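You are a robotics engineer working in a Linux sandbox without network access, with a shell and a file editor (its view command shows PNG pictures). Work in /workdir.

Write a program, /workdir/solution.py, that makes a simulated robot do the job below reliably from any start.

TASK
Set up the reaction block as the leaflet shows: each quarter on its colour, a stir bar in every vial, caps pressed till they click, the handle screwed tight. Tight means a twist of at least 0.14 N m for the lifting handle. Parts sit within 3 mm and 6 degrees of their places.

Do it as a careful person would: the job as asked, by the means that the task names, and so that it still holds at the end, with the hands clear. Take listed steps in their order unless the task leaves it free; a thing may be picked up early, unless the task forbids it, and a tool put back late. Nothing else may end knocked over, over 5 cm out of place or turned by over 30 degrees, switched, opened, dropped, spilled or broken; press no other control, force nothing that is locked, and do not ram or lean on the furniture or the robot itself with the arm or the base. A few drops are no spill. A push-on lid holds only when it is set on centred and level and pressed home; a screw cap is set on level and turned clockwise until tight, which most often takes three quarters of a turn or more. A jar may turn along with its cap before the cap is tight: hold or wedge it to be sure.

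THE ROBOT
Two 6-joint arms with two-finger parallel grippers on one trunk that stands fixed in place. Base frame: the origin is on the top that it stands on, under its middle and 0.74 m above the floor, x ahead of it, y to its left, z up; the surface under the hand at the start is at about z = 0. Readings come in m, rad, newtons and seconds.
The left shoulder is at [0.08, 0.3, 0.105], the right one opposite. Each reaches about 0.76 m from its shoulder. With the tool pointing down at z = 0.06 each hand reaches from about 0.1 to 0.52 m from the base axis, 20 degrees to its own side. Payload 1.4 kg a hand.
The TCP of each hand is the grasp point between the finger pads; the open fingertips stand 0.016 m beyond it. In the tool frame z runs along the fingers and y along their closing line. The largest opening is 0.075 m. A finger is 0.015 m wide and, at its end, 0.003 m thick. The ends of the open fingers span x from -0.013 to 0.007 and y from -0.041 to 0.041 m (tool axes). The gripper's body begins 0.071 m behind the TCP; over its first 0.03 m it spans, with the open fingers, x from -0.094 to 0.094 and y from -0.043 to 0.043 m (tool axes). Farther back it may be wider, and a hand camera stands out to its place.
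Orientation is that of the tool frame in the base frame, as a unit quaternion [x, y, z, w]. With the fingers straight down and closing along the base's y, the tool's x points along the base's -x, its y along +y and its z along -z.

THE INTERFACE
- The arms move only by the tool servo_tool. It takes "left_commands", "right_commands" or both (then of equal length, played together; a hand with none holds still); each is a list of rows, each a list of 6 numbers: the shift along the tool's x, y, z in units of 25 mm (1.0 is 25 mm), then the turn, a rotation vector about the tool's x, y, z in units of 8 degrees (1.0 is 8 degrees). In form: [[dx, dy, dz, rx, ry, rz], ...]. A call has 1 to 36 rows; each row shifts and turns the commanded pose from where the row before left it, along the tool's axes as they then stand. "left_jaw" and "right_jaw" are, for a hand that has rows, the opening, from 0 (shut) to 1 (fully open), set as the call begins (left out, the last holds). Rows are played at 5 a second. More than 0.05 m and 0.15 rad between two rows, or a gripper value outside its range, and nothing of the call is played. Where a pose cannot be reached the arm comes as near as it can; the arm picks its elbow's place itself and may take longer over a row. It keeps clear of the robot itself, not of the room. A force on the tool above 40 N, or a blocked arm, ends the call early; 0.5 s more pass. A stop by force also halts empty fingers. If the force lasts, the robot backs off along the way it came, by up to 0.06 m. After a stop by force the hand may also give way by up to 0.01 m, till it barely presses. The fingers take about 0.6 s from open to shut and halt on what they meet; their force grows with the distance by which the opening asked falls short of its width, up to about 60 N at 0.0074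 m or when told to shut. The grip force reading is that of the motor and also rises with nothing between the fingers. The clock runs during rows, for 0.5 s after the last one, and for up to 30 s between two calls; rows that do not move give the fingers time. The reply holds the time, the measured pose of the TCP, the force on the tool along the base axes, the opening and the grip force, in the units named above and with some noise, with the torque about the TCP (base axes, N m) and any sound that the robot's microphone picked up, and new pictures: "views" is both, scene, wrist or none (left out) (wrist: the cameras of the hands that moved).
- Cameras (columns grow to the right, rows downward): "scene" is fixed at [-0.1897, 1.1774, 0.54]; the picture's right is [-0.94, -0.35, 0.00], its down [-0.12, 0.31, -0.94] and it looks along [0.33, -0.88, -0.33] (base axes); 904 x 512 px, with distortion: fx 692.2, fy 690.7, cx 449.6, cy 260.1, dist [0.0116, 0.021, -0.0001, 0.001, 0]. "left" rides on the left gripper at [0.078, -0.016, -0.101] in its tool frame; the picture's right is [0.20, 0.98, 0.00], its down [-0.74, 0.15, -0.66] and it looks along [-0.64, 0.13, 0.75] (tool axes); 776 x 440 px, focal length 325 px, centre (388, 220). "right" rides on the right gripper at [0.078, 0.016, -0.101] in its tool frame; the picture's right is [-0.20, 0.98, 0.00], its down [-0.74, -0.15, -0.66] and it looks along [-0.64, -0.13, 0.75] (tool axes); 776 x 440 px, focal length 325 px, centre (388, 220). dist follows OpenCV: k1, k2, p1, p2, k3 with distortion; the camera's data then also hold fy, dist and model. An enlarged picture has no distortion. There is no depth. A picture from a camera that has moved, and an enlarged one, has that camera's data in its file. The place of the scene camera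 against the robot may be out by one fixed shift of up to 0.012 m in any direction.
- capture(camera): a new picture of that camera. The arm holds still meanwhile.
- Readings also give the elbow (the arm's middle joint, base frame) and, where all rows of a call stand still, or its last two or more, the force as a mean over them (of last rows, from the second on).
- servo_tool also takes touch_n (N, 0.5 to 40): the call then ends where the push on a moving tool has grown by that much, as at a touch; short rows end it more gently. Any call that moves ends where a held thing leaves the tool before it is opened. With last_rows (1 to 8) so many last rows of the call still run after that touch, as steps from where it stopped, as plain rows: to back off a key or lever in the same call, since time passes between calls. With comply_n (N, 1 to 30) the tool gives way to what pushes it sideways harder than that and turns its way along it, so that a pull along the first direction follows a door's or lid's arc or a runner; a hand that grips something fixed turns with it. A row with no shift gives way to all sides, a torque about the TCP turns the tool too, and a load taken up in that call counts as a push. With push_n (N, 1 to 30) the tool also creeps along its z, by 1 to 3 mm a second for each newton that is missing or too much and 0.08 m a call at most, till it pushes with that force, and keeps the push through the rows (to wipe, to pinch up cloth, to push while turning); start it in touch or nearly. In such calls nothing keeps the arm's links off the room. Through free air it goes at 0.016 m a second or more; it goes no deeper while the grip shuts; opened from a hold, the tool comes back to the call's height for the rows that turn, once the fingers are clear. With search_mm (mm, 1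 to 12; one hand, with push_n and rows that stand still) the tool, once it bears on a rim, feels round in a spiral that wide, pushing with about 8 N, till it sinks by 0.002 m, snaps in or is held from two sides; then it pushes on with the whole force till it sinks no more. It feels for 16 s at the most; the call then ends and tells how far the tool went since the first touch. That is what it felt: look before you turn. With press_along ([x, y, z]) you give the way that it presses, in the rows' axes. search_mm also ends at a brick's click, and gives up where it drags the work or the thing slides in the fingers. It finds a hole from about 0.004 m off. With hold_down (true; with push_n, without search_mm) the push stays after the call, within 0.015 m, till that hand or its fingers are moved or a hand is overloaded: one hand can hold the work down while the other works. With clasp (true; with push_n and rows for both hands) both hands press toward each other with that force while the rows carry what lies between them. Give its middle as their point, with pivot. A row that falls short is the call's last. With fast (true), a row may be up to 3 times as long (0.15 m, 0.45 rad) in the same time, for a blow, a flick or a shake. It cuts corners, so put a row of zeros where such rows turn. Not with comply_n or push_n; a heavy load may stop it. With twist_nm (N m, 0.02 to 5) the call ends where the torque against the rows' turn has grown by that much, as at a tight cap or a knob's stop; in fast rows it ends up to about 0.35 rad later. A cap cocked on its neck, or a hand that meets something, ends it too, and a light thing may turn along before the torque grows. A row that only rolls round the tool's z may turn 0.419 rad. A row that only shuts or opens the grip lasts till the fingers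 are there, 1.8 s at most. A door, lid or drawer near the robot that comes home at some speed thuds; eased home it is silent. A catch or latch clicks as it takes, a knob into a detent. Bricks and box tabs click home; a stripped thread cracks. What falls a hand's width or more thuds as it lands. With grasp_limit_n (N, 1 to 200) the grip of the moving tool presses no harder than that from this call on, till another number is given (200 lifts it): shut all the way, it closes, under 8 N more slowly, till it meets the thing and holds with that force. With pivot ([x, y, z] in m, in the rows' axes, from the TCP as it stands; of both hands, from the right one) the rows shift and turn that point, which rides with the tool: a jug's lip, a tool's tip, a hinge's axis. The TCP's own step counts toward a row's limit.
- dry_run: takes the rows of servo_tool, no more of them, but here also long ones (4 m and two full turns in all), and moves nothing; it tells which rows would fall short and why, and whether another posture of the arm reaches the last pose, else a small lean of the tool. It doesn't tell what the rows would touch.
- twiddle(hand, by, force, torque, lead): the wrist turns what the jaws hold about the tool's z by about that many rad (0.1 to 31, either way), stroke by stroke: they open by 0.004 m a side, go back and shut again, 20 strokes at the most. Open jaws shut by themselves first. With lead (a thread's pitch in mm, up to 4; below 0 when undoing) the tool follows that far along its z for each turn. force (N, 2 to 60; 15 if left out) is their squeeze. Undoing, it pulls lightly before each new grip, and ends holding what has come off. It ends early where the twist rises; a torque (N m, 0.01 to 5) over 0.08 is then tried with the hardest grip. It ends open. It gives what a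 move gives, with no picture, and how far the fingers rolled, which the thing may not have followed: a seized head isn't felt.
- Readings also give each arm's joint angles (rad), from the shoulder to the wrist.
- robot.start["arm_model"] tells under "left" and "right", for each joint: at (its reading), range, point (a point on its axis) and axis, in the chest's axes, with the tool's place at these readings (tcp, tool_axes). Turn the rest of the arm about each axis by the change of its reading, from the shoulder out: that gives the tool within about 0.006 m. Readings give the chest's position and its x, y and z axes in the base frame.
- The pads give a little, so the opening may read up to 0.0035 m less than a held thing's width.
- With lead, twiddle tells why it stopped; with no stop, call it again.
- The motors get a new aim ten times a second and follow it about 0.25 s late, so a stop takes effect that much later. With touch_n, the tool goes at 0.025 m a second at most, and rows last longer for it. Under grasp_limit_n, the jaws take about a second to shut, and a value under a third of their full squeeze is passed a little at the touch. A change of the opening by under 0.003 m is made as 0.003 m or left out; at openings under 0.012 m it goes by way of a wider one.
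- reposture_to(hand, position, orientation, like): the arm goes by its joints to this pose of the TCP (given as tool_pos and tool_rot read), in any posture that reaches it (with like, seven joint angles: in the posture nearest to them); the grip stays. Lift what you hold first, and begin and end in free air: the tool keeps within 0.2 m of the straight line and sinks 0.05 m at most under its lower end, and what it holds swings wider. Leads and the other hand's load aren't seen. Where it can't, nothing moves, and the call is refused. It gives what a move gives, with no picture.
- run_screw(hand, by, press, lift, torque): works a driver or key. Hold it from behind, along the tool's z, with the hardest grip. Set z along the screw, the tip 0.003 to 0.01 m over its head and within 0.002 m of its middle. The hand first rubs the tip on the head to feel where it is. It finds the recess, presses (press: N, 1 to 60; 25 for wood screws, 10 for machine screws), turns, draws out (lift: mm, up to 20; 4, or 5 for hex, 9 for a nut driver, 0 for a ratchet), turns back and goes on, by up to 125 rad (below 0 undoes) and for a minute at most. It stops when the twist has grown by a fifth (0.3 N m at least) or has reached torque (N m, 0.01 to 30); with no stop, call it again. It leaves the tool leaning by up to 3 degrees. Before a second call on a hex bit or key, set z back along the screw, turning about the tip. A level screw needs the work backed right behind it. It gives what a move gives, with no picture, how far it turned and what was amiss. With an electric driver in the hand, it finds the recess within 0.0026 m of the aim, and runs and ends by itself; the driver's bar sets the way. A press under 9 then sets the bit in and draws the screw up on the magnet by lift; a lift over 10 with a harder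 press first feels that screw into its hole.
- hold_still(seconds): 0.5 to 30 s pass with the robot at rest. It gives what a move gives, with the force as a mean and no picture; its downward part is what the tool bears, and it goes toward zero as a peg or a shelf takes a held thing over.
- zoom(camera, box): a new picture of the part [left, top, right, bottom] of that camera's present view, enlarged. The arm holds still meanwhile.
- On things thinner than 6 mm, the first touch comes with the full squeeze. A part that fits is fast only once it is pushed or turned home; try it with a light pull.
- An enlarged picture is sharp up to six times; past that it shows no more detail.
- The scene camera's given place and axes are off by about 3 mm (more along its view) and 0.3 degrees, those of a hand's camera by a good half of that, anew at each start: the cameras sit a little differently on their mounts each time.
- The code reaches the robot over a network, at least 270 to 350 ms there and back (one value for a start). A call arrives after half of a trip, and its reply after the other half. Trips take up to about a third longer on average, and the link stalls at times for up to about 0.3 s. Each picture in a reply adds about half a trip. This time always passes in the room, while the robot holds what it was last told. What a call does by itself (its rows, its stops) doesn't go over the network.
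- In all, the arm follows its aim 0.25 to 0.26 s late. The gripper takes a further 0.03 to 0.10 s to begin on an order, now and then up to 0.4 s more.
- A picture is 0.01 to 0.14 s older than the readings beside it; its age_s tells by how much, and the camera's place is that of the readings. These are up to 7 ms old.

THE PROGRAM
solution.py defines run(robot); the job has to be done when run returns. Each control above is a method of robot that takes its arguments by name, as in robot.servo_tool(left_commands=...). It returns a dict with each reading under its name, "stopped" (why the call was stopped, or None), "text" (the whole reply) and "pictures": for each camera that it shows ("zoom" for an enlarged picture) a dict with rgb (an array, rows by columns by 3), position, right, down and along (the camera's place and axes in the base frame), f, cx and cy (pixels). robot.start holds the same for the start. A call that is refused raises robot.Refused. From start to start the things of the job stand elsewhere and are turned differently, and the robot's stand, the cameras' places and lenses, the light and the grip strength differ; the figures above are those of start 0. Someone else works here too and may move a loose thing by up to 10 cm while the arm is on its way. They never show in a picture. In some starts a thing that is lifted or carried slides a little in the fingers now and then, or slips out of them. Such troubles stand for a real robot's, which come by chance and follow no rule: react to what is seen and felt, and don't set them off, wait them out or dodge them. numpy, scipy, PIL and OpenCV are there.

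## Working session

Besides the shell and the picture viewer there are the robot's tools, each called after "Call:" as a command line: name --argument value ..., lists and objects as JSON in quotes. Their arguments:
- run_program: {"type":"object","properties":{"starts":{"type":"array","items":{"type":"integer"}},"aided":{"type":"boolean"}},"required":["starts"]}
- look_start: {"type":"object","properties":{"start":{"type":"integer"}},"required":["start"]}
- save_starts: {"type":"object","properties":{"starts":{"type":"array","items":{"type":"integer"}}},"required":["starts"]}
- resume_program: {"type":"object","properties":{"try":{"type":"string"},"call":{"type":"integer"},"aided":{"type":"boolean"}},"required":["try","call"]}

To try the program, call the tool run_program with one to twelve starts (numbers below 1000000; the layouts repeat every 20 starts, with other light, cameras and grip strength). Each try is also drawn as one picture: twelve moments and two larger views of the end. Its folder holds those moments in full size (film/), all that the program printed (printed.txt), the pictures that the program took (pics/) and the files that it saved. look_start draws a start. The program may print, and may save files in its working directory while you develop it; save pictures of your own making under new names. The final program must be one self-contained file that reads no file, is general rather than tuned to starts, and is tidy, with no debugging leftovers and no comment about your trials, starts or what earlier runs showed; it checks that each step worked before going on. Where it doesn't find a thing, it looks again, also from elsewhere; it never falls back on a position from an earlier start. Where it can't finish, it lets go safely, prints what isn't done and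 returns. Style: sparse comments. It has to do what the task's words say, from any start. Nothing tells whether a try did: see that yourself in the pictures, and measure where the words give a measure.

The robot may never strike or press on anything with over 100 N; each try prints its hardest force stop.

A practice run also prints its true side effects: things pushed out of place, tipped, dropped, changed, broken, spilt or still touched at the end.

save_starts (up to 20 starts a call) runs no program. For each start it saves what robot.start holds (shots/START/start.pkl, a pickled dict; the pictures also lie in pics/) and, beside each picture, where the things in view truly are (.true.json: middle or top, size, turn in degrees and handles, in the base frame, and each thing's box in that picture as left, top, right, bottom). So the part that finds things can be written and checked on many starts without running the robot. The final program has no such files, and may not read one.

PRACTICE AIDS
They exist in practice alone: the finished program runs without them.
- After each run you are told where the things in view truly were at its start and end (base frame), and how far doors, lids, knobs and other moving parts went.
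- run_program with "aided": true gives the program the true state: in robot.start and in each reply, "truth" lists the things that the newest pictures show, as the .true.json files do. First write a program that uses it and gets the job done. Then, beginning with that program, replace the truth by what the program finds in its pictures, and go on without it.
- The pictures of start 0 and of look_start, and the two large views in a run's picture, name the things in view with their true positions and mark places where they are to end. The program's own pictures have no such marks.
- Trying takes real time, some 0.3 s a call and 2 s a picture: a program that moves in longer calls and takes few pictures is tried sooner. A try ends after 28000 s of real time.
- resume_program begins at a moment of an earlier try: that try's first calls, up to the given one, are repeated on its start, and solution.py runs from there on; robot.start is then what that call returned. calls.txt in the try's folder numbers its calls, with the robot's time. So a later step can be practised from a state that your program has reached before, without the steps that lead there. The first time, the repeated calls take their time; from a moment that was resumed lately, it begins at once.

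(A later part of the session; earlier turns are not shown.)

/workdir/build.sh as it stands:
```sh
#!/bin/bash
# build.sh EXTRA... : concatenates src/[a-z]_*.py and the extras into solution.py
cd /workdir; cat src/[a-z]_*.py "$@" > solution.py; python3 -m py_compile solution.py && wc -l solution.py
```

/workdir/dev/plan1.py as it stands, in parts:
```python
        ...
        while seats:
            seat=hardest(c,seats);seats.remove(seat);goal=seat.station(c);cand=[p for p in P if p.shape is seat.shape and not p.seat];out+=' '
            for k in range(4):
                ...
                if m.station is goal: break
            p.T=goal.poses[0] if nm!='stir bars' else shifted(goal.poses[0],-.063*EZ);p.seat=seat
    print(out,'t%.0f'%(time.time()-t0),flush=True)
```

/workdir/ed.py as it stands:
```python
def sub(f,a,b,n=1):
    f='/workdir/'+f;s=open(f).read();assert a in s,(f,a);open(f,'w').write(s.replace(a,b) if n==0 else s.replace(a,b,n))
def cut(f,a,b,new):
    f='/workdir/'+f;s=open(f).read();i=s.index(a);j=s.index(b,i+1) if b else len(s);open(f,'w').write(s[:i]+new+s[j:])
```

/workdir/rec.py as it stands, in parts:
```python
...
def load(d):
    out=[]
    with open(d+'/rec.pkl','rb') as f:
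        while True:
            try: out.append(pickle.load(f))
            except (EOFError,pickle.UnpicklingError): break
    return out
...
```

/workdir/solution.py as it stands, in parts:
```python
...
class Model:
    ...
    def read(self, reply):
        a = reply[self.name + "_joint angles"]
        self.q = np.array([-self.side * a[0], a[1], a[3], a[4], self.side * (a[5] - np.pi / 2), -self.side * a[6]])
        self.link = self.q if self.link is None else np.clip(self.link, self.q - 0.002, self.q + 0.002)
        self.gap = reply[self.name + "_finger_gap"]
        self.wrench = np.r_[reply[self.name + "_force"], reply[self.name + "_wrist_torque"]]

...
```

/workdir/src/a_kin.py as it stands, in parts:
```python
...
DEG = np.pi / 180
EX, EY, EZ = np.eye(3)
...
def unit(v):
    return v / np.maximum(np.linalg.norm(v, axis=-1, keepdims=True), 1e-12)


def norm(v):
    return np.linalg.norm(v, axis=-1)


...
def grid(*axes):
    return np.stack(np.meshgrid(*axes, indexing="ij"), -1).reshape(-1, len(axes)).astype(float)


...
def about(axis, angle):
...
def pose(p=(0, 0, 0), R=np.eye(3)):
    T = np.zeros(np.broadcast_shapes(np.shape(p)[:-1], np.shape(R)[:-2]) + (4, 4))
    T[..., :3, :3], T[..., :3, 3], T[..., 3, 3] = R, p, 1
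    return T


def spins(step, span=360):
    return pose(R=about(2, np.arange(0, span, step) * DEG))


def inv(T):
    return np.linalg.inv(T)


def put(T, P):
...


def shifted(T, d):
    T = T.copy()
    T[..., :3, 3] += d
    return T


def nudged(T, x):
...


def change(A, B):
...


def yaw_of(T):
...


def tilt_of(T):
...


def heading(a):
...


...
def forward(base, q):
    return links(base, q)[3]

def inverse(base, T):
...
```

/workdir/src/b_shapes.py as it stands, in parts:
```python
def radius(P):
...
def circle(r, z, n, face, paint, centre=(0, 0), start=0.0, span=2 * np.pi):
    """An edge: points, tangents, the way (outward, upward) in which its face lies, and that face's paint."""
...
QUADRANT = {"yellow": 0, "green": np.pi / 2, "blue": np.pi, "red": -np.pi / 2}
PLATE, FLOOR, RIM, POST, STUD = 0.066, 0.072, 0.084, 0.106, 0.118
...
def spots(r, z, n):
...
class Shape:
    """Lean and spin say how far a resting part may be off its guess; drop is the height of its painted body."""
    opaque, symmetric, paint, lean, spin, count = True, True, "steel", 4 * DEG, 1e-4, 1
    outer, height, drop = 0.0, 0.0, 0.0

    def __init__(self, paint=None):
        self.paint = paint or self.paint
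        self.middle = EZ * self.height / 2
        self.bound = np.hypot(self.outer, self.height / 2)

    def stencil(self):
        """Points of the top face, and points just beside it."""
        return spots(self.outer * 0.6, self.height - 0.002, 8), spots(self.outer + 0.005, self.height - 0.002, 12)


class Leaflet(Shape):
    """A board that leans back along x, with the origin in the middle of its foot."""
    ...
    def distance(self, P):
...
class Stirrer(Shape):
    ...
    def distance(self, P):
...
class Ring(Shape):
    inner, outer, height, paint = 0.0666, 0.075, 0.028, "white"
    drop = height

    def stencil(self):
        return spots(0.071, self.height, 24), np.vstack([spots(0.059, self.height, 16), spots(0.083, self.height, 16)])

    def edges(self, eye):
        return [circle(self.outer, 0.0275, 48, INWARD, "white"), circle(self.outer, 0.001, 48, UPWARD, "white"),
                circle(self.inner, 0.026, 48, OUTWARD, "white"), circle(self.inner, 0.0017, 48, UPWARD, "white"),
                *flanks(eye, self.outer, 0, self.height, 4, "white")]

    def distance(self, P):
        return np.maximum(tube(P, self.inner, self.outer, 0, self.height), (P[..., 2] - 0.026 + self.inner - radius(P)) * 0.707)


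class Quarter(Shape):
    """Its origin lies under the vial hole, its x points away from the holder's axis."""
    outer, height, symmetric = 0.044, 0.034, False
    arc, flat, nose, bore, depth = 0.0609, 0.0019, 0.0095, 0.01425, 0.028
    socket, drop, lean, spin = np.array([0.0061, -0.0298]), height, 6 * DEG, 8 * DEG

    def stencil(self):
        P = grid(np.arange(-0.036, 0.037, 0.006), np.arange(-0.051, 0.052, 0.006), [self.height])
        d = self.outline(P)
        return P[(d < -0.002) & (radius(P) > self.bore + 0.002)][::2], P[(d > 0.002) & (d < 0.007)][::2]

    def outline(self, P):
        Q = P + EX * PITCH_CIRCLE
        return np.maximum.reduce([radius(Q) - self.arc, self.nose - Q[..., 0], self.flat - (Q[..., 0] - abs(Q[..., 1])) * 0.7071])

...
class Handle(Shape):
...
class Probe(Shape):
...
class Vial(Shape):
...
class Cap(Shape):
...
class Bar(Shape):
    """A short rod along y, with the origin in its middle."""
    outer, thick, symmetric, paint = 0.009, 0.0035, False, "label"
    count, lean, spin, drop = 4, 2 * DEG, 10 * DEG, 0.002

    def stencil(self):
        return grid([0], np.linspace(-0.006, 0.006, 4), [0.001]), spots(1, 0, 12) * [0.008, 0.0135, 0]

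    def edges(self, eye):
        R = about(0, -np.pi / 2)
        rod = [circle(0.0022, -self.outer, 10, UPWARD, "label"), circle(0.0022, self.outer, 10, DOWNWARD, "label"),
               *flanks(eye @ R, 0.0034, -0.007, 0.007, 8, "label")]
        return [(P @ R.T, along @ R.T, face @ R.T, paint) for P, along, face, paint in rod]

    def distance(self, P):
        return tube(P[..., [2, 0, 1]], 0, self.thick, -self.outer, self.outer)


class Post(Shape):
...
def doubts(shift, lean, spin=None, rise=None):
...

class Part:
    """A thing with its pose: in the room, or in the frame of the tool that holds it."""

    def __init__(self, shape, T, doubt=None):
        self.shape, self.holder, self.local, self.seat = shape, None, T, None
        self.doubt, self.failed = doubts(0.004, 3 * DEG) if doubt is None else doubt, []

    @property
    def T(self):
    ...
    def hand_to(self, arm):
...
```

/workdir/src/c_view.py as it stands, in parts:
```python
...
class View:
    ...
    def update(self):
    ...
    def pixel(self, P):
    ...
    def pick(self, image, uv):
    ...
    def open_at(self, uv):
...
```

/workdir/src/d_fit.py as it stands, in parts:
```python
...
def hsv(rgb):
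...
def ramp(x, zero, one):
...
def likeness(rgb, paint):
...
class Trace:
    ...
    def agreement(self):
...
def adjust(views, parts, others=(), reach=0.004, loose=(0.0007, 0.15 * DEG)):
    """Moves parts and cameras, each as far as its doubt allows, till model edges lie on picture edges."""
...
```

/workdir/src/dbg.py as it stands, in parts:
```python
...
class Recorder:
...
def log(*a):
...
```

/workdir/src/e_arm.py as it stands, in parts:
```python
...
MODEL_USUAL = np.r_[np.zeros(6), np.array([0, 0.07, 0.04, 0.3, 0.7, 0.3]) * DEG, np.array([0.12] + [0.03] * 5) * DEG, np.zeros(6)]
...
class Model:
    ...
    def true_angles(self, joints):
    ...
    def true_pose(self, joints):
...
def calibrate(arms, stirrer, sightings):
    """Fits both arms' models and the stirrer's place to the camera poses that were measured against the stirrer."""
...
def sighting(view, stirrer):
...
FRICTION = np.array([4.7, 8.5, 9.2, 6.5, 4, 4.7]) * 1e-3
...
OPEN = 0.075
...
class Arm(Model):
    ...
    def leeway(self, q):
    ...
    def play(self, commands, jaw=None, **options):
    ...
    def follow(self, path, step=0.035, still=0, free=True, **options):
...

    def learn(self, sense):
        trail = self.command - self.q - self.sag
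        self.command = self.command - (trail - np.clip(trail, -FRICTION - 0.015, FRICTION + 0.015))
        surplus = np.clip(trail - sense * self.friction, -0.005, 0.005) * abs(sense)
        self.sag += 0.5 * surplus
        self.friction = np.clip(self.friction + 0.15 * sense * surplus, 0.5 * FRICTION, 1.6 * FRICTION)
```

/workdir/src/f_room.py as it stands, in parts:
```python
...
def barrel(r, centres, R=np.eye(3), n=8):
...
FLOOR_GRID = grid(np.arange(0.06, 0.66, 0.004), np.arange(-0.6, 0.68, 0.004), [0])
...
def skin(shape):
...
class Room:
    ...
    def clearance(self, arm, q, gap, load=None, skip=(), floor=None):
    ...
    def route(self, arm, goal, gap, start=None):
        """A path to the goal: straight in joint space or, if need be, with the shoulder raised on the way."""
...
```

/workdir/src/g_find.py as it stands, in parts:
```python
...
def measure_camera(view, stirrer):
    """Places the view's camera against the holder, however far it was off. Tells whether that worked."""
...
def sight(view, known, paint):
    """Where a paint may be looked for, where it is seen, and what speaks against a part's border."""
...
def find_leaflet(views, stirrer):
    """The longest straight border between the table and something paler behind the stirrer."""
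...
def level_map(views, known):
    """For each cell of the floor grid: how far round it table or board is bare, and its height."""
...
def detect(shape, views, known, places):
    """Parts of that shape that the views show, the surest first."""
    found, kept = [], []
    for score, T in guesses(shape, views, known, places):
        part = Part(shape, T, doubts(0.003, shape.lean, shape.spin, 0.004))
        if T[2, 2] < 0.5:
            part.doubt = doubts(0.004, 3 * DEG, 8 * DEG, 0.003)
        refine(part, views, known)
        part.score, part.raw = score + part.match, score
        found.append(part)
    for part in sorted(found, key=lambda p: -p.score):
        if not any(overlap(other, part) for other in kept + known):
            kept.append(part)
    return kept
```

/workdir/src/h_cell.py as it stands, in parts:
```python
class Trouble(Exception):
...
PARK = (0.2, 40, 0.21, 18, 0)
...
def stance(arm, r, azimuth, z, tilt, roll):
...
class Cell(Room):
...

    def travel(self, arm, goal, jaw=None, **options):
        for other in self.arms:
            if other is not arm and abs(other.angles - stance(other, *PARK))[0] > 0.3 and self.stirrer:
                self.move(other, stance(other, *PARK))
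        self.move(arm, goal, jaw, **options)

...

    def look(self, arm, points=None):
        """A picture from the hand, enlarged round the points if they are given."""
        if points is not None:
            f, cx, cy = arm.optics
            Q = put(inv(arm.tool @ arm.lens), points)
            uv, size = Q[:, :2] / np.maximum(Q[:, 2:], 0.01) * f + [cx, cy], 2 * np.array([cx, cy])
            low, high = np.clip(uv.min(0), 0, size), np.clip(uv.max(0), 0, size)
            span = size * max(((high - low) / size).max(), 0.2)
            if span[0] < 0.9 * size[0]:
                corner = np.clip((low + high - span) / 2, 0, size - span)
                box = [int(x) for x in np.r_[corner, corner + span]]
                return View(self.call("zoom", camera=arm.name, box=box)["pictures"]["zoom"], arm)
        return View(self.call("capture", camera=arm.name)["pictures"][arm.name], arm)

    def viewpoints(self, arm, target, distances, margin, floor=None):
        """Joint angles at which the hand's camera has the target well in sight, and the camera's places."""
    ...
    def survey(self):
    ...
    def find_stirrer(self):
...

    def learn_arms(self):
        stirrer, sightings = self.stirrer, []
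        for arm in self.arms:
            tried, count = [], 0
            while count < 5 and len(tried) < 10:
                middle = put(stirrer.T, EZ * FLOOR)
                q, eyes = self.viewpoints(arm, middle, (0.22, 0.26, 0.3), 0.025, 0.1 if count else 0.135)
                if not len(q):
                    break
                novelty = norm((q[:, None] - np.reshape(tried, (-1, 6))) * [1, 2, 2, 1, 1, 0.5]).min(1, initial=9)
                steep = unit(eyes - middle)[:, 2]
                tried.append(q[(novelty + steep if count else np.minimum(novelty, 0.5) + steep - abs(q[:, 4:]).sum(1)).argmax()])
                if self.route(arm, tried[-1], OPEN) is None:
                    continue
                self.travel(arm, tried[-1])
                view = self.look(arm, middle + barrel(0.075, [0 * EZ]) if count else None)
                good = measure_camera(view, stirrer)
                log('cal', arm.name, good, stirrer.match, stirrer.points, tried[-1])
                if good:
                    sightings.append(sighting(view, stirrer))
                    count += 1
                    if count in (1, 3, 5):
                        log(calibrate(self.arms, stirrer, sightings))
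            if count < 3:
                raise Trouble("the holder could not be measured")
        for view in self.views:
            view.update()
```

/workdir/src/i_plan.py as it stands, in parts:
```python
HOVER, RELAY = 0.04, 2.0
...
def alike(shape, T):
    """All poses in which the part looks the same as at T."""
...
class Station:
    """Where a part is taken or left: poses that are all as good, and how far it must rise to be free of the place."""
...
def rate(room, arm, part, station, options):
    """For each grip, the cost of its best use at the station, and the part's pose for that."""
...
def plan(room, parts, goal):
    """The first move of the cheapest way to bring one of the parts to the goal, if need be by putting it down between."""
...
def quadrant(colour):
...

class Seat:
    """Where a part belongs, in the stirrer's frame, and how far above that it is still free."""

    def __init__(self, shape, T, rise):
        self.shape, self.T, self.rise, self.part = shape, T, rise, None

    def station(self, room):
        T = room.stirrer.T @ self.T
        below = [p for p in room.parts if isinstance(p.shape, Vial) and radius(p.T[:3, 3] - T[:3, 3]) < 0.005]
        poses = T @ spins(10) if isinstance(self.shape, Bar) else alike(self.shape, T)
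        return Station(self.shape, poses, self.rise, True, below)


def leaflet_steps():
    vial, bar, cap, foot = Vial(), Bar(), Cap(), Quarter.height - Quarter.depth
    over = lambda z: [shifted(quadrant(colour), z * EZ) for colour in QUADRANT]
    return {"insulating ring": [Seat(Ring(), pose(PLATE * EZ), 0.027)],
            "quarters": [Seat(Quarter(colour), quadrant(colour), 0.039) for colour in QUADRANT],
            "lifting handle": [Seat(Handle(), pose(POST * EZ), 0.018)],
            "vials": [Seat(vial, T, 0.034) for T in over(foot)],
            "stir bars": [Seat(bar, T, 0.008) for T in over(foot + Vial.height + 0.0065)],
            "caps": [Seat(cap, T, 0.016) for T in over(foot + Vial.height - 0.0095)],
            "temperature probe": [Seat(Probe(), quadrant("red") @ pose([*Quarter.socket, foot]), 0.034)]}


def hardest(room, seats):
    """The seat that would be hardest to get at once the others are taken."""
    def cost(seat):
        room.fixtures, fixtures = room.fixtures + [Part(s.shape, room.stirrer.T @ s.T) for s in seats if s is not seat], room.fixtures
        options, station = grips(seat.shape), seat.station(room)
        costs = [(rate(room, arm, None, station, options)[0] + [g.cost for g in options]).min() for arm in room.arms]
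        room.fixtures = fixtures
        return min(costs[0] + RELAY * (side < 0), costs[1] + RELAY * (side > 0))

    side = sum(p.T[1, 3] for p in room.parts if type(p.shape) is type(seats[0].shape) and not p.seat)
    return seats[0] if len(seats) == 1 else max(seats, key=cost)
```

```bash
cd /workdir
python3 - <<'E'
from ed import *
cut('src/e_arm.py','    def learn(self, sense)',None,'''    def glide(self, T, step=0.012, **options):
        start = self.tool
        d = change(start, T)
        shares = np.linspace(0, 1, 2 + int(max(norm(d[:3]) / 0.005, norm(d[3:]) / 0.03)))[1:]
        return self.follow(inverse(self.base, np.array([nudged(start, d * s) for s in shares])), step, **options)

    def miss(self, T, point):
        """How far a point of the tool's frame is from where it would be with the tool at T."""
        return put(self.tool, point) - put(T, point)

    def settle(self, T, point=np.zeros(3), within=0.0006):
        for _ in range(3):
            if norm(self.miss(T, point) * [1, 1, 0.6]) > within:
                self.glide(T)

    def relax(self):
        self.play((self.q + self.sag)[None])

    def grip(self, opening, **options):
        return self.play(self.command[None], opening, **options)

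    def align(self, view):
        self.drift = self.drift + inverse(self.base, view.tool) - self.true_angles(view.joints)

    def learn(self, sense):
        trail = self.command - self.q - self.sag
        self.command = self.command - (trail - np.clip(trail, -FRICTION - 0.015, FRICTION + 0.015))
        surplus = np.clip(trail - sense * self.friction, -0.005, 0.005) * abs(sense)
        self.sag += 0.5 * surplus
        self.friction = np.clip(self.friction + 0.15 * sense * surplus, 0.5 * FRICTION, 1.6 * FRICTION)


''')
cut('src/i_plan.py','class Seat:','def hardest','''class Seat:
    """Where a part belongs on the one below it, and how far above that the two first meet."""

    def __init__(self, shape, below, T, entry):
        self.shape, self.below, self.local, self.entry, self.part = shape, below, T, entry, None

    @property
    def T(self):
        T = self.below.part.T @ self.local
        return pose(T[:3, 3]) if isinstance(self.shape, (Bar, Probe, Vial)) else T

    def station(self):
        poses = self.T @ spins(10) if isinstance(self.shape, Bar) else alike(self.shape, self.T)
        return Station(self.shape, poses, max(self.entry, 0.034 * isinstance(self.shape, Quarter)) + 0.006, True,
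                       [self.below.part] * isinstance(self.below.shape, Vial))


def leaflet_steps(stirrer):
    holder = Seat(stirrer.shape, None, None, 0)
    holder.part, vial, bar, cap, foot = stirrer, Vial(), Bar(), Cap(), Quarter.height - Quarter.depth
    quarters = [Seat(Quarter(colour), holder, quadrant(colour), RIM - FLOOR) for colour in QUADRANT]
    vials = [Seat(vial, below, pose(foot * EZ), Quarter.depth) for below in quarters]
    return {"insulating ring": [Seat(Ring(), holder, pose(PLATE * EZ), RIM - PLATE)],
            "quarters": quarters,
            "lifting handle": [Seat(Handle(), holder, pose(POST * EZ), STUD - POST)],
            "vials": vials,
            "stir bars": [Seat(bar, below, pose((Vial.height + 0.0065) * EZ), 0.0) for below in vials],
            "caps": [Seat(cap, below, pose((Vial.height - 0.0095) * EZ), 0.0095) for below in vials],
            "temperature probe": [Seat(Probe(), quarters[3], pose([*Quarter.socket, foot]), Quarter.depth)]}


''')
sub('src/i_plan.py','room.stirrer.T @ s.T) for s','s.T) for s')
sub('src/i_plan.py','seat.station(room)','seat.station()')
sub('dev/plan1.py','seat.station(c)','seat.station()');sub('dev/plan1.py','leaflet_steps()','leaflet_steps(c.stirrer)');sub('dev/plan1.py','p.seat=seat','p.seat=seat;seat.part=p')
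cut('src/h_cell.py','    def travel(','    def look(','''    def way(self, arm, goal, jaw):
        for other in self.arms:
            if other is not arm and self.stirrer and abs(other.angles - stance(other, *PARK))[0] > 0.3:
                self.park(other)
        path = self.route(arm, goal, max(arm.gap, jaw or 0))
        if path is None:
            raise Trouble("no clear way")
        return path

    def move(self, arm, path, jaw=None):
        arm.follow(path, jaw=jaw)
        if norm(arm.tool[:3, 3] - forward(arm.base, path[-1])[:3, 3]) > 0.02:
            raise Trouble("the arm fell short")

    def travel(self, arm, goal, jaw=None):
        self.move(arm, self.way(arm, goal, jaw), jaw)

    def park(self, arm):
        path = self.route(arm, stance(arm, *PARK), arm.gap)
        if path is None:
            raise Trouble("no clear way back")
        self.move(arm, path)

    def approach(self, arm, T, target, jaw=None):
        """Goes toward T, up to the last place at a safe distance that has the target in sight. Tells if there is one."""
        path = self.way(arm, inverse(arm.base, T), jaw)
        tools = forward(arm.base, path)
        Q = put(inv(tools @ arm.lens), target[None])[:, 0]
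        seen = (abs(Q[:, 0]) < 0.9 * Q[:, 2]) & (Q[:, 1] > -0.55 * Q[:, 2]) & (Q[:, 1] < 0.15 * Q[:, 2])
        stops = np.flatnonzero(seen & (norm(tools[:, :3, 3] - T[:3, 3]) > 0.05) & (Q[:, 2] < 0.36))
        if len(stops):
            self.move(arm, path[:stops[-1] + 1], jaw)
        return len(stops) > 0

''')
cut('src/h_cell.py','    def learn_arms',None,'''    def sight_holder(self, arm, sightings):
        """Measures the hand's camera against the holder from several postures. Tells whether these agree."""
        stirrer, tried, count = self.stirrer, [], 0
        while count < 5 and len(tried) < 10:
            middle = put(stirrer.T, EZ * FLOOR)
            q, eyes = self.viewpoints(arm, middle, (0.22, 0.26, 0.3), 0.025, 0.1 if count else 0.135)
            if not len(q):
                break
            novelty = norm((q[:, None] - np.reshape(tried, (-1, 6))) * [1, 2, 2, 1, 1, 0.5]).min(1, initial=9)
            steep = unit(eyes - middle)[:, 2]
            tried.append(q[(novelty + steep if count else np.minimum(novelty, 0.5) + steep - abs(q[:, 4:]).sum(1)).argmax()])
            if self.route(arm, tried[-1], OPEN) is None:
                continue
            self.travel(arm, tried[-1])
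            for points in [middle + barrel(0.075, [0 * EZ])][:count] + [None]:
                view = self.look(arm, points)
                if measure_camera(view, stirrer):
                    sightings.append(sighting(view, stirrer))
                    count += 1
                    misfit = calibrate(self.arms, stirrer, sightings)
                    log('cal', arm.name, stirrer.match, stirrer.points, misfit.max())
                    if misfit.max() > 9 and count > 1:
                        return False
                    break
        return count >= 3

    def learn_arms(self):
        for _ in range(4):
            sightings = []
            if all(self.sight_holder(arm, sightings) for arm in self.arms):
                break
            for arm in self.arms:
                arm.params = MODEL_USUAL.copy()
            if sightings:
                arm, joints, seen, _ = sightings[-1]
                T = arm.true_pose(joints) @ arm.lens @ inv(seen)
                self.stirrer.T = pose(put(T, FLOOR * EZ) * [1, 1, 0], about(2, yaw_of(T)))
        else:
            raise Trouble("the holder could not be measured")
        for view in self.views:
            view.update()


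''')
sub('src/b_shapes.py','''    outer, height, drop = 0.0, 0.0, 0.0
''','''    outer, height, drop, squeeze, least = 0.0, 0.0, 0.0, 20, 0.85
''')
sub('src/b_shapes.py','''paint = 0.0666, 0.075, 0.028, "white"
    drop = height''','''paint = 0.0666, 0.075, 0.028, "white"
    drop, squeeze = height, 50''')
sub('src/b_shapes.py','''height, 6 * DEG, 8 * DEG
''','''height, 6 * DEG, 8 * DEG
    squeeze = 45
''')
sub('src/b_shapes.py','''count, lean, spin, drop = 4, 2 * DEG, 10 * DEG, 0.002''','''count, lean, spin, drop, squeeze, least = 4, 2 * DEG, 10 * DEG, 0.002, 12, 1.36''')
sub('src/g_find.py','''        if not any(overlap''','''        if part.match > 0.42 and part.score > shape.least and not any(overlap''')
sub('src/g_find.py','part.score, part.raw = score + part.match, score','part.score = score + part.match')
sub('src/g_find.py','''        part = Part(shape, T, doubts(0.003, shape.lean, shape.spin, 0.004))
        if T[2, 2] < 0.5:
            part.doubt = doubts(0.004, 3 * DEG, 8 * DEG, 0.003)
''','''        part = Part(shape, T)
''')
sub('src/b_shapes.py','''        self.doubt, self.failed = doubts(0.004, 3 * DEG) if doubt is None else doubt, []
''','''        self.doubt, self.failed = self.resting_doubt() if doubt is None else doubt, []

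    def resting_doubt(self):
        lean, spin = (self.shape.lean, self.shape.spin) if self.T[2, 2] > 0.5 else (3 * DEG, 8 * DEG)
        return moved_doubt(doubts(0.004, lean, spin), np.eye(3), self.T[:3, 3] - self.middle)
''')
sub('src/b_shapes.py','class Part:','''def moved_doubt(doubt, axes, offset):
    """A doubt given along these axes, as it is in the room's axes at a point that far off."""
    A = np.kron(np.eye(2), axes)
    A[:3, 3:] = np.cross(axes.T, offset).T
    return A @ doubt @ A.T


class Part:''')
E
cat > src/j_job.py <<'E'
class Moved(Trouble):
    pass


HAND_DOUBT = np.diag(np.array([0.003, 0.0015, 0.003, 2.5 * DEG, 6 * DEG, 2.5 * DEG]) ** 2)
SEATED_DOUBT = doubts(0.0006, 0.3 * DEG, 0.7 * DEG, 0.0003)


class Watch(Cell):
    """Keeps track of the parts: on the table, in the hand and on the holder."""

    def near(self, point, reach):
        return [p for p in self.parts if not isinstance(p.shape, Leaflet) and norm(p.middle - point) < reach + p.shape.bound]

    def stack(self):
        return [self.stirrer] + [p for p in self.parts if p.seat]

    def places(self, centre=None, reach=9):
        P = FLOOR_GRID + 0.003 * EZ
        P = P[(P[:, 0] > 0.09) & (radius(P - (0 if centre is None else centre)) < reach)]
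        return P[self.distance(P[:, None] + 0.01 * EZ, [p for p in self.parts[2:] if not p.seat], -1) > 0.004]

    def take_stock(self, views):
        places = self.places()
        for shape in self.shapes:
            missing = shape.count - sum(p.shape is shape for p in self.parts)
            if missing:
                self.parts += detect(shape, views, [p for p in self.parts if not isinstance(p.shape, Leaflet)], places)[:missing]

    def inspect(self, arm, part, earlier=()):
        """Measures a part that is at rest, and the hand against it."""
        view, before = self.look(arm, part.middle + barrel(part.shape.bound + 0.015, [-0.01 * EZ, 0.01 * EZ])), part.T
        others = [p for p in self.near(part.middle, 0.12) if p is not part]
        for reach in (0.005, 0.01):
            part.T = before
            part.doubt = part.resting_doubt()
            view.update()
            adjust([*earlier, view], [part], others, reach, (0.0006, 0.12 * DEG))
            log('inspect', type(part.shape).__name__, part.match, part.points, change(before, part.T) * 1e3)
            shot(view, 'inspect')
            if part.match > 0.45:
                arm.align(view)
                return view
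        part.T = before
        self.seek(arm, part)
        raise Moved("a part was not where it had been")

    def seek(self, arm, part):
        views = [self.look(arm)]
        self.parts.remove(part)
        for more in (None, 0, 1):
            if more is not None:
                q, eyes = self.viewpoints(arm, part.middle, (0.24, 0.28), 0.025, 0.11)
                if not len(q):
                    break
                self.travel(arm, q[(norm(eyes[:, None] - [v.eye for v in views]).min(1).clip(0, 0.1) - 0.02 * norm(q - arm.angles)).argmax()])
                views.append(self.look(arm))
            found = detect(part.shape, views, self.near(part.middle, 0.3), self.places(part.middle, 0.14))
            log('seek', [(p.middle, p.score, p.match) for p in found])
            if found and more is not None:
                part.T = found[0].T
                self.parts.append(part)
                return

    def doubt_grip(self, part):
        tool = part.holder.tool
        part.doubt = moved_doubt(HAND_DOUBT, tool[:3, :3], part.T[:3, 3] - put(tool, 0.008 * EZ))

    def register(self, arm, seat, reach, part=None, wide=False):
        """Measures the hand's camera against what is on the holder, and with that a part in the hand or just put there."""
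        size = 0.08 if wide or seat.below.part is self.stirrer else 0.04
        top = put(seat.T, seat.entry * EZ)
        points = np.vstack([(put(self.stirrer.T, RIM * EZ) if size > 0.05 else top) + barrel(size, [0 * EZ]), put(part.T, skin(part.shape))])
        view = self.look(arm, points)
        marks = [p for p in self.stack() if p is not part and not isinstance(p.shape, Bar)]
        before = {p: p.local for p in [*marks, part]}
        if part.holder:
            self.doubt_grip(part)
        adjust([view], [*marks, part], (), reach, (reach * 0.7, 0.4 * DEG))
        shot(view, 'register')
        count = sum(p.points for p in marks)
        match = sum(p.match * p.points for p in marks) / (count + 10)
        log('register', match, count, 'part', part.match, part.points, change(before[part], part.local) * 1e3, 'cam', change(arm.tool, view.tool) * 1e3)
        if match < 0.4:
            for p, local in before.items():
                p.local = local
            self.follow_holder(arm)
            raise Moved("the holder was not where it had been")
        arm.align(view)
        return view

    def follow_holder(self, arm):
        view, centre = self.look(arm), self.stirrer.T
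        taken = {p.shape.paint: p for p in self.stack() if isinstance(p.shape, Quarter)}
        steps = grid(np.arange(-0.12, 0.121, 0.004), np.arange(-0.12, 0.121, 0.004), [0])
        poses = (centre @ pose(steps)[:, None] @ pose(R=about(2, np.arange(-40, 41, 4) * DEG))).reshape(-1, 4, 4)
        score = np.zeros(len(poses))
        for colour in QUADRANT:
            inner, outer = Quarter(colour).stencil() if colour in taken else (spots(0.009, 0, 8), spots(0.017, 0, 8))
            outer = spots(0.011, Quarter.height - 0.002, 6) if colour in taken else outer
            like = likeness(view.smooth, colour) * (hsv(view.smooth)[..., 2] > 0.25)
            for P, weight in ((inner[::1 + len(inner) // 12], 1), (outer, -0.5)):
                uv = view.pixel(put(poses @ quadrant(colour), P))
                score += weight * (view.pick(like, uv) * view.open_at(uv)).mean(1)
        stack = self.stack()
        marks = [p for p in stack if not isinstance(p.shape, Bar)]
        before = {p: p.T for p in stack}
        for p in stack:
            p.T = poses[score.argmax()] @ inv(centre) @ p.T
        cam = view.cam
        adjust([view], marks, [arm.held] if arm.held else [], 0.006, (0.006, 2 * DEG))
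        match = sum(p.match * p.points for p in marks) / (sum(p.points for p in marks) + 10)
        shot(view, 'follow')
        T = cam @ inv(view.cam) @ self.stirrer.T
        T = pose(put(T, RIM * EZ) * [1, 1, 0] + centre[2, 3] * EZ, about(2, yaw_of(T)))
        log('follow holder', score.max(), match, change(centre, T) * 1e3)
        for p in stack:
            p.T = (T @ inv(centre) if match > 0.4 else np.eye(4)) @ before[p]


class Job(Watch):
    def prepare(self):
        self.survey()
        self.find_stirrer()
        self.learn_arms()
        self.parts.append(find_leaflet(self.views, self.stirrer) or Part(Leaflet(), pose(self.stirrer.T[:3, 3] + 0.14 * EX)))
        self.steps = leaflet_steps(self.stirrer)
        shapes = dict.fromkeys(seat.shape for seats in self.steps.values() for seat in seats)
        self.shapes = sorted(shapes, key=lambda shape: (shape.paint == "label", isinstance(shape, (Probe, Bar))))
        self.take_stock(self.views)
        self.level = level_map(self.views, [p for p in self.parts if p.shape.paint != "label" and p is not self.parts[1]])
        for part in self.parts:
            if isinstance(part.shape, (Probe, Handle)):
                self.fixtures.append(Part(Post(0.006, 0.03 if isinstance(part.shape, Probe) else 0.014), pose(part.T[:3, 3])))
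            log(type(part.shape).__name__, part.middle * 1e3, np.degrees(tilt_of(part.T)))
        self.ground = 0.012

    def take(self, part, move):
        arm, grip, shape = move.arm, move.grip, part.shape
        arm.drift, start, twist = np.zeros(6), part.T, inv(part.T) @ move.source
        grasp = lambda back: shifted(part.T @ twist @ grip.T, (part.T @ twist)[:3, :3] @ grip.back * back)
        views = [self.inspect(arm, part)] if self.approach(arm, grasp(HOVER), part.middle, grip.opening) else []
        self.travel(arm, inverse(arm.base, grasp(HOVER)), grip.opening)
        self.inspect(arm, part, views)
        if norm(put(start, shape.middle) - part.middle) > 0.012:
            raise Moved("a part had shifted")
        part.failed.append((arm, grasp(0)))
        arm.glide(grasp(0.022))
        arm.settle(grasp(0.022), within=0.001)
        arm.glide(grasp(0), 0.008, free=False)
        miss = arm.miss(grasp(0), np.zeros(3))
        if 0.0012 < norm(miss) < 0.004:
            arm.glide(grasp(0), free=False)
        log('at grasp', miss * 1e3, arm.miss(grasp(0), np.zeros(3)) * 1e3, arm.wrench)
        if norm(arm.miss(grasp(0), np.zeros(3))) < 0.004:
            arm.grip(0, grasp_limit_n=shape.squeeze)
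            log('gap', arm.gap, grip.width)
        if not -0.0045 < arm.gap - grip.width < 0.003:
            arm.grip(grip.opening)
            arm.glide(grasp(HOVER))
            raise Trouble("the grip failed")
        part.failed.pop()
        part.T = arm.tool @ inv(grip.T)
        part.hand_to(arm)
        arm.held, arm.held_gap, arm.used = part, arm.gap, grip
        arm.glide(shifted(arm.tool, 0.036 * (part.T[:3, 2] if isinstance(shape, Probe) else EZ)))
        self.check_grip(arm)

    def check_grip(self, arm):
        part = arm.held
        if arm.gap < arm.held_gap - 0.004:
            part.hand_to(None)
            arm.held = None
            log('lost', arm.gap)
            self.seek(arm, part)
            raise Trouble("a part slipped out")

    def release(self, arm):
        part, grip = arm.held, arm.used
        arm.grip(grip.opening)
        back = arm.tool[:3, :3] @ grip.T[:3, :3].T @ grip.back
        part.hand_to(None)
        arm.held = None
        arm.glide(shifted(arm.tool, back * HOVER))

    def holding(self, arm, station):
        """The best pose for the part in the hand at that station."""
        cost, poses = rate(self, arm, arm.held, station, [arm.used])
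        if not np.isfinite(cost[0]):
            raise Trouble("the place is out of reach with this grip")
        return poses[0]

    def put_down(self, arm, station):
        part, T = arm.held, self.holding(arm, station)
        self.travel(arm, inverse(arm.base, shifted(T, station.rise * EZ) @ inv(part.local)))
        self.check_grip(arm)
        view = self.look(arm, put(part.T, skin(part.shape) * 1.3))
        self.doubt_grip(part)
        adjust([view], [part], (), 0.005)
        shot(view, 'in hand')
        arm.glide(shifted(T, 0.008 * EZ) @ inv(part.local))
        for depth in (0.003, 0.006, 0.009):
            goal = shifted(T, -depth * EZ) @ inv(part.local)
            arm.glide(goal, 0.004, free=False)
            log('put down', depth, arm.miss(goal, np.zeros(3)) * 1e3, arm.wrench)
            if arm.miss(goal, np.zeros(3))[2] > 0.003:
                break
        arm.relax()
        self.release(arm)

    def line_up(self, arm, seat):
        """Brings the part in the hand over its seat. Returns the tool's pose for each height of the part above that."""
        part, station = arm.held, seat.station()
        spin = inv(seat.T) @ (self.first_stroke(arm, station) if isinstance(seat.shape, Handle) else self.holding(arm, station))
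        over = lambda height: shifted(seat.T @ spin, height * EZ) @ inv(part.local)
        if self.approach(arm, over(station.rise), put(self.stirrer.T, RIM * EZ)):
            self.check_grip(arm)
            self.register(arm, seat, 0.006, part, True)
        self.travel(arm, inverse(arm.base, over(station.rise)))
        for k, height in enumerate([station.rise] + [seat.entry + 0.003] * 4):
            arm.settle(over(height), part.local[:3, 3])
            self.check_grip(arm)
            self.register(arm, seat, 0.002 if k else 0.004, part)
            miss = arm.miss(over(height), part.local[:3, 3])
            log('line up', k, miss * 1e3, np.degrees(change(arm.tool, over(height))[3:]))
            if k and radius(miss) < 0.001:
                break
        arm.settle(over(height), part.local[:3, 3], 0.0005)
        return over

    def sink(self, arm, over, height):
        """Lowers the part to that height, and stirs it about if it catches. Returns by how much it stays higher."""
        point = arm.held.local[:3, 3]
        for size in (0, 0.002, 0.004):
            if size:
                ring = heading(np.arange(13) * np.pi / 4) * size * ramp(np.arange(13), 12, 9)[:, None]
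                arm.follow(inverse(arm.base, np.array([shifted(over(height - 0.001), d) for d in ring])), 0.004, free=False)
            else:
                arm.glide(over(height), 0.005, free=False)
            miss = arm.miss(over(height), point)
            log('sink', height, size, miss * 1e3, arm.wrench)
            if miss[2] < 0.0035:
                break
        return miss[2]

    def insert(self, arm, seat):
        part, over = arm.held, self.line_up(arm, seat)
        if isinstance(seat.shape, Cap):
            self.press(arm, over, seat)
        elif isinstance(seat.shape, Handle):
            self.screw(arm, over, seat)
        elif isinstance(seat.shape, Bar):
            arm.glide(over(0))
            arm.settle(over(0), part.local[:3, 3], 0.0005)
        else:
            for height in (seat.entry - 0.008, arm.used.early - 0.002):
                if self.sink(arm, over, height) > 0.005:
                    arm.glide(over(seat.entry + 0.006))
                    raise Trouble("a part did not go in")
            arm.relax()
        self.release(arm)
        part.T = shifted(part.T, (seat.T - part.T)[2, 3] * EZ)
        self.verify(arm, seat, part)

    def verify(self, arm, seat, part):
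        if isinstance(seat.shape, Bar):
            part.T = shifted(part.T, -0.063 * EZ)
            shot(self.look(arm, seat.T[:3, 3] + barrel(0.04, [0 * EZ, -0.06 * EZ])), 'bar')
        else:
            part.doubt = doubts(0.002, 3 * DEG, part.shape.spin, 0.004)
            self.register(arm, seat, 0.004, part)
            off = inv(seat.T) @ part.T
            log('verify', off[:3, 3] * 1e3, np.degrees([tilt_of(off), yaw_of(off)]), part.match)
        part.seat, seat.part, part.doubt = seat, part, SEATED_DOUBT
        if isinstance(seat.shape, Vial):
            part.doubt = doubts(0.0005, 1.5 * DEG, 1e-4, 0.0003)

    def press(self, arm, over, seat):
        arm.glide(over(seat.entry - 0.004), 0.004, free=False)
        log('cap on', arm.miss(over(0), arm.held.local[:3, 3]) * 1e3, arm.wrench)
        for depth in (0.002, 0.008, 0.014, 0.02):
            reply = arm.glide(over(-depth), 0.004, free=False)
            log('press', depth, arm.miss(over(0), arm.held.local[:3, 3]) * 1e3, arm.wrench, arm.gap, reply['text'][:150])
            if "click" in reply["text"].lower():
                break
        arm.relax()

    def strokes(self, arm, T, local):
        """Tool poses that turn the handle clockwise, over the widest range that is free."""
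        angles = np.arange(180, -181, -5) * DEG
        tools = T @ pose(R=about(2, angles)) @ inv(local)
        q = inverse(arm.base, tools)
        good = (arm.leeway(q) > 0.04) & (abs(q[:, 4]) < 0.7)
        good[good] = self.clearance(arm, q[good], arm.used.opening, skip=[arm.held]) > 0.004
        runs = [list(run) for ok, run in itertools.groupby(range(len(q)), good.__getitem__) if ok]
        return angles[min(runs, key=lambda run: abs(np.array(run) - 36).min())] if runs else angles[36:37]

    def first_stroke(self, arm, station):
        T = self.holding(arm, station)
        angles = self.strokes(arm, T, arm.held.local)
        station.poses = T @ pose(R=about(2, angles[angles < 61 * DEG][:6]))
        return self.holding(arm, station)

    def screw(self, arm, over, seat):
        part = arm.held
        self.sink(arm, over, seat.entry - 0.007)
        arm.glide(over(0.002), 0.004, free=False)
        T = over(0) @ part.local
        angles = self.strokes(arm, T, part.local)
        angles = angles[(angles < 1e-3)][:25]
        log('strokes', np.degrees(angles[[0, -1]]), part.T[:3, 3] * 1e3)
        for stroke in range(14):
            height = (part.T - T)[2, 3]
            path = lambda angles, z: inverse(arm.base, shifted(T, z * EZ) @ pose(R=about(2, angles)) @ inv(part.local))
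            for piece in np.array_split(angles[1:], 3):
                reply = arm.follow(path(piece, height - 0.002), 0.02, free=False, twist_nm=0.25)
                log('stroke', stroke, (part.T - T)[:3, 3] * 1e3, np.degrees(yaw_of(inv(T) @ part.T) - piece[-1]), arm.wrench, arm.gap, reply["stopped"], reply["text"][:0])
                if reply["stopped"]:
                    arm.relax()
                    return
            arm.relax()
            arm.grip(arm.used.opening)
            height = (part.T - T)[2, 3]
            arm.follow(path(angles[::-1], height), 0.035)
            arm.settle(forward(arm.base, path(angles[:1], height)[0]), part.local[:3, 3] + part.local[:3, 2] * 0.06)
            arm.grip(0, grasp_limit_n=part.shape.squeeze)

    def fill(self, seat):
        for attempt in range(8):
            try:
                arm = next((a for a in self.arms if a.held), None)
                if arm:
                    self.insert(arm, seat)
                    return
                parts = [p for p in self.parts if p.shape is seat.shape and not p.seat]
                if not parts:
                    self.survey()
                    self.take_stock(self.views)
                    continue
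                goal = seat.station()
                part, move = plan(self, parts, goal)
                log('PLAN', type(seat.shape).__name__, seat.shape.paint, move.cost, move.arm.name, part.middle * 1e3, 'tilt', np.degrees(np.arccos(-move.grip.T[2, 2])),
                    'relay' if move.station is not goal else '', move.station.poses[0][:3, 3] * 1e3)
                if not np.isfinite(move.cost):
                    raise Trouble("no way to reach it")
                self.take(part, move)
                if move.station is goal:
                    self.insert(move.arm, seat)
                    return
                self.put_down(move.arm, move.station)
            except Trouble as trouble:
                log('TROUBLE', trouble)
        raise Trouble("a part could not be seated")

    def work(self):
        self.prepare()
        for name, seats in self.steps.items():
            while any(s.part is None for s in seats):
                checkpoint(self)
                self.fill(hardest(self, [s for s in seats if s.part is None]))
        for arm in self.arms:
            self.park(arm)


E
cat >> src/dbg.py <<'E'
def shot(v,tag):
    im=v.smooth.copy()
    for t in getattr(v,'traces',[]):
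        for uv,o in zip(t.uv,t.agreement()): cv2.circle(im,tuple(np.round(np.clip(uv,-999,9999)*16).astype(int)),20,(0,255,0) if o>.5 else (255,0,255),-1,cv2.LINE_AA,4)
    os.makedirs('shot',exist_ok=True);cv2.imwrite('shot/%04d_%s.jpg'%(REC.n,tag.replace(' ','')),im[...,::-1],[cv2.IMWRITE_JPEG_QUALITY,90])
class _P(pickle.Pickler):
    def persistent_id(s,o):
        if isinstance(o,Recorder): return 'robot'
        if isinstance(o,type) and globals().get(o.__name__) is o and o.__module__==Part.__module__: return o.__name__
class _U(pickle.Unpickler):
    def persistent_load(s,k): return globals().get('REC') if k=='robot' else globals()[k]
def checkpoint(job):
    v,job.views=job.views,[]
    os.makedirs('state',exist_ok=True)
    with open('state/%04d.pkl'%REC.n,'wb') as f: _P(f).dump(job)
    job.views=v
E
cat > dev/x_run.py <<'E'
def run(robot):
    robot=Recorder(robot);c=Job(robot)
    try: c.work();log('DONE')
    except Exception: log(traceback.format_exc());print('FAILED')
E
./build.sh src/dbg.py dev/x_run.py; python3 - <<'E'
import sys;sys.path.insert(0,'/workdir')
from rec import load
R=load('/workdir/runs/010_start19') if __import__('os').path.exists('/workdir/runs/010_start19') else load(__import__('glob').glob('/workdir/runs/010*')[0])
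print(R[3][3]['text'][:900])
E
```

```text
1934 solution.py
clock: 5.5
left_tool_pos: [0.2716, 0.0876, 0.2042]
left_tool_rot: [0.383, 0.915, -0.048, 0.119]
left_force: [1.4, -0.3, 0.7]
left_wrist_torque: [-0.01, 0.01, -0.02]
left_finger_gap: 0.075
left_grasp_force: 0.0
left_joint angles: [0.789, 0.084, 0.0, 1.407, 1.395, 1.573, -0.003]
left_elbow: [0.0899, 0.2699, 0.3678]
right_tool_pos: [0.3982, -0.2951, 0.119]
right_tool_rot: [0.0, 1.0, 0.003, -0.013]
right_force: [-0.2, 0.1, -0.8]
right_wrist_torque: [-0.01, 0.0, 0.02]
right_finger_gap: 0.075
right_grasp_force: 0.0
right_joint angles: [0.01, 0.459, 0.0, 1.288, 1.422, 1.564, 0.01]
right_elbow: [0.1971, -0.299, 0.342]
left joints allow a turn about the tool's z of: [2.094, -2.094]
chest position: [0.0, -0.0002, 0.105]
chest axes: [[1.0, 0.0, 0.0], [0.0, 1.0, 0.0], [0.0, 0.0, 1.0]]
```

```bash
cd /workdir && cat > dev/x_run.py <<'E'
def run(robot):
    robot=Recorder(robot);R=open('/workdir/dev/resume.txt').read().split()
    try:
        if R:
            c=_U(open(R[0],'rb')).load();robot.n=int(R[0][-8:-4]);c.prepare=lambda:None;globals()['checkpoint']=lambda job:None
        else: c=Job(robot)
        c.work();log('DONE')
    except Exception: log(traceback.format_exc());print('FAILED')
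E
: > dev/resume.txt; ./build.sh src/dbg.py dev/x_run.py; python3 -m pyflakes solution.py 2>&1 | head -20
```

```text
1938 solution.py
python3.13: No module named pyflakes
```

Call:
run_program --starts '[0,2,7]'

```text
start 0: the program ran to its end; ended at 1547 s after 933 calls; force stops 0; side effects: rb vial1 is still touched; picture: runs/011_start0/film.png
truly, at the start (base frame, m): round stirrer middle [0.219, 0.023, 0.059], turned -89.0 degrees; insulating ring middle [0.378, 0.38, 0.019], turned 174.0 degrees; red quarter block middle [0.366, 0.207, 0.023], turned -11.0 degrees; glass vial middle [0.391, -0.124, 0.037], turned -117.0 degrees; yellow quarter block middle [0.186, 0.416, 0.023], turned -96.0 degrees; glass vial middle [0.199, -0.431, 0.031], turned -9.0 degrees; green quarter block middle [0.19, 0.19, 0.023], turned -90.0 degrees; glass vial middle [0.291, -0.43, 0.031], turned 143.0 degrees; blue quarter block middle [0.243, 0.304, 0.023], turned -95.0 degrees; glass vial middle [0.232, -0.351, 0.037], turned -89.0 degrees; temperature probe middle [0.264, 0.159, 0.056], turned -90.0 degrees; vial cap middle [0.224, -0.166, 0.012], turned 123.0 degrees; vial cap middle [0.135, -0.245, 0.011], turned -152.0 degrees; lifting handle middle [0.265, 0.23, 0.043], turned -90.0 degrees; block board middle [0.27, 0.28, 0.018], turned -90.0 degrees; vial board middle [0.27, -0.24, 0.007], turned -90.0 degrees
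truly, at the end (base frame, m): round stirrer middle [0.219, 0.023, 0.059], turned -89.0 degrees; insulating ring middle [0.241, 0.024, 0.08], turned 105.0 degrees; red quarter block middle [0.274, -0.009, 0.089], turned -90.0 degrees; glass vial middle [0.215, 0.048, 0.108], turned -94.0 degrees; short stir bar middle [0.185, -0.135, 0.018], turned -90.0 degrees; yellow quarter block middle [0.272, 0.055, 0.089], turned 1.0 degrees; glass vial middle [0.218, 0.0, 0.137], turned 90.0 degrees; short stir bar middle [0.185, -0.205, 0.018], turned -90.0 degrees; green quarter block middle [0.21, 0.053, 0.089], turned 91.0 degrees; glass vial middle [0.269, -0.005, 0.108], turned -176.0 degrees; short stir bar middle [0.185, -0.275, 0.018], turned -90.0 degrees; blue quarter block middle [0.21, -0.009, 0.089], turned -180.0 degrees; glass vial middle [0.232, -0.351, 0.037], turned -89.0 degrees; short stir bar middle [0.185, -0.345, 0.018], turned -90.0 degrees; temperature probe middle [0.264, 0.159, 0.056], turned -90.0 degrees; vial cap middle [0.24, -0.097, 0.012], turned -141.0 degrees
FAILED

start 2: the program ran to its end; ended at 776 s after 400 calls; force stops 0; side effects: none; picture: runs/011_start2/film.png
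truly, at the start (base frame, m): round stirrer middle [0.316, 0.126, 0.059], turned -95.0 degrees; insulating ring middle [0.472, 0.501, 0.019], turned 93.0 degrees; red quarter block middle [0.44, 0.31, 0.023], turned -59.0 degrees; glass vial middle [0.496, -0.034, 0.037], turned 28.0 degrees; short stir bar middle [0.285, -0.035, 0.018], turned -90.0 degrees; yellow quarter block middle [0.247, 0.504, 0.023], turned 71.0 degrees; glass vial middle [0.397, -0.249, 0.037], turned 140.0 degrees; short stir bar middle [0.285, -0.105, 0.018], turned -90.0 degrees; green quarter block middle [0.29, 0.29, 0.023], turned -90.0 degrees; glass vial middle [0.365, -0.329, 0.031], turned 0.0 degrees; short stir bar middle [0.285, -0.175, 0.018], turned -90.0 degrees; blue quarter block middle [0.285, 0.385, 0.023], turned -90.0 degrees; glass vial middle [0.479, -0.324, 0.031], turned 72.0 degrees; short stir bar middle [0.285, -0.245, 0.018], turned -90.0 degrees; temperature probe middle [0.364, 0.259, 0.056], turned -90.0 degrees; vial cap middle [0.357, -0.002, 0.012], turned -107.0 degrees
truly, at the end (base frame, m): round stirrer middle [0.316, 0.126, 0.059], turned -95.0 degrees; insulating ring middle [0.338, 0.124, 0.08], turned 25.0 degrees; red quarter block middle [0.367, 0.09, 0.089], turned -95.0 degrees; glass vial middle [0.496, -0.034, 0.037], turned 28.0 degrees; short stir bar middle [0.285, -0.035, 0.018], turned -90.0 degrees; yellow quarter block middle [0.247, 0.504, 0.023], turned 71.0 degrees; glass vial middle [0.397, -0.249, 0.037], turned 140.0 degrees; short stir bar middle [0.285, -0.105, 0.018], turned -90.0 degrees; green quarter block middle [0.31, 0.159, 0.089], turned 84.0 degrees; glass vial middle [0.365, -0.329, 0.031], turned 0.0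 degrees; short stir bar middle [0.285, -0.175, 0.018], turned -90.0 degrees; blue quarter block middle [0.297, 0.101, 0.098], turned -179.0 degrees; glass vial middle [0.479, -0.324, 0.031], turned 72.0 degrees; short stir bar middle [0.285, -0.245, 0.018], turned -90.0 degrees; temperature probe middle [0.364, 0.259, 0.056], turned -90.0 degrees; vial cap middle [0.357, -0.002, 0.012], turned -107.0 degrees
FAILED

start 7: the program ran to its end; ended at 970 s after 509 calls; force stops 0; side effects: rb vial0 is still touched; picture: runs/011_start7/film.png
truly, at the start (base frame, m): round stirrer middle [0.31, 0.121, 0.059], turned -98.0 degrees; insulating ring middle [0.463, 0.47, 0.02], turned 156.0 degrees; red quarter block middle [0.45, 0.303, 0.023], turned 52.0 degrees; glass vial middle [0.445, -0.034, 0.037], turned -90.0 degrees; short stir bar middle [0.275, -0.034, 0.018], turned -90.0 degrees; yellow quarter block middle [0.242, 0.499, 0.023], turned 166.0 degrees; glass vial middle [0.404, -0.128, 0.037], turned -169.0 degrees; short stir bar middle [0.276, -0.104, 0.018], turned -90.0 degrees; green quarter block middle [0.29, 0.29, 0.023], turned -90.0 degrees; glass vial middle [0.448, -0.317, 0.031], turned 3.0 degrees; blue quarter block middle [0.248, 0.387, 0.023], turned -145.0 degrees; glass vial middle [0.358, -0.152, 0.037], turned 78.0 degrees; temperature probe middle [0.364, 0.259, 0.056], turned -90.0 degrees; vial cap middle [0.372, -0.021, 0.012], turned 34.0 degrees; vial cap middle [0.48, -0.165, 0.012], turned 50.0 degrees; vial cap middle [0.337, -0.281, 0.012], turned -22.0 degrees
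truly, at the end (base frame, m): round stirrer middle [0.31, 0.121, 0.059], turned -98.0 degrees; insulating ring middle [0.332, 0.118, 0.08], turned 104.0 degrees; red quarter block middle [0.359, 0.083, 0.089], turned -97.0 degrees; glass vial middle [0.358, 0.141, 0.137], turned 164.0 degrees; short stir bar middle [0.275, -0.034, 0.018], turned -90.0 degrees; yellow quarter block middle [0.367, 0.145, 0.089], turned -8.0 degrees; glass vial middle [0.404, -0.128, 0.037], turned -169.0 degrees; short stir bar middle [0.276, -0.104, 0.018], turned -90.0 degrees; green quarter block middle [0.305, 0.154, 0.089], turned 83.0 degrees; glass vial middle [0.448, -0.317, 0.031], turned 3.0 degrees; short stir bar middle [0.276, -0.174, 0.018], turned -90.0 degrees; blue quarter block middle [0.297, 0.091, 0.089], turned 172.0 degrees; glass vial middle [0.358, -0.152, 0.037], turned 78.0 degrees; short stir bar middle [0.276, -0.244, 0.018], turned -90.0 degrees; temperature probe middle [0.364, 0.259, 0.056], turned -90.0 degrees; vial cap middle [0.372, -0.021, 0.012], turned 34.0 degrees
FAILED
```

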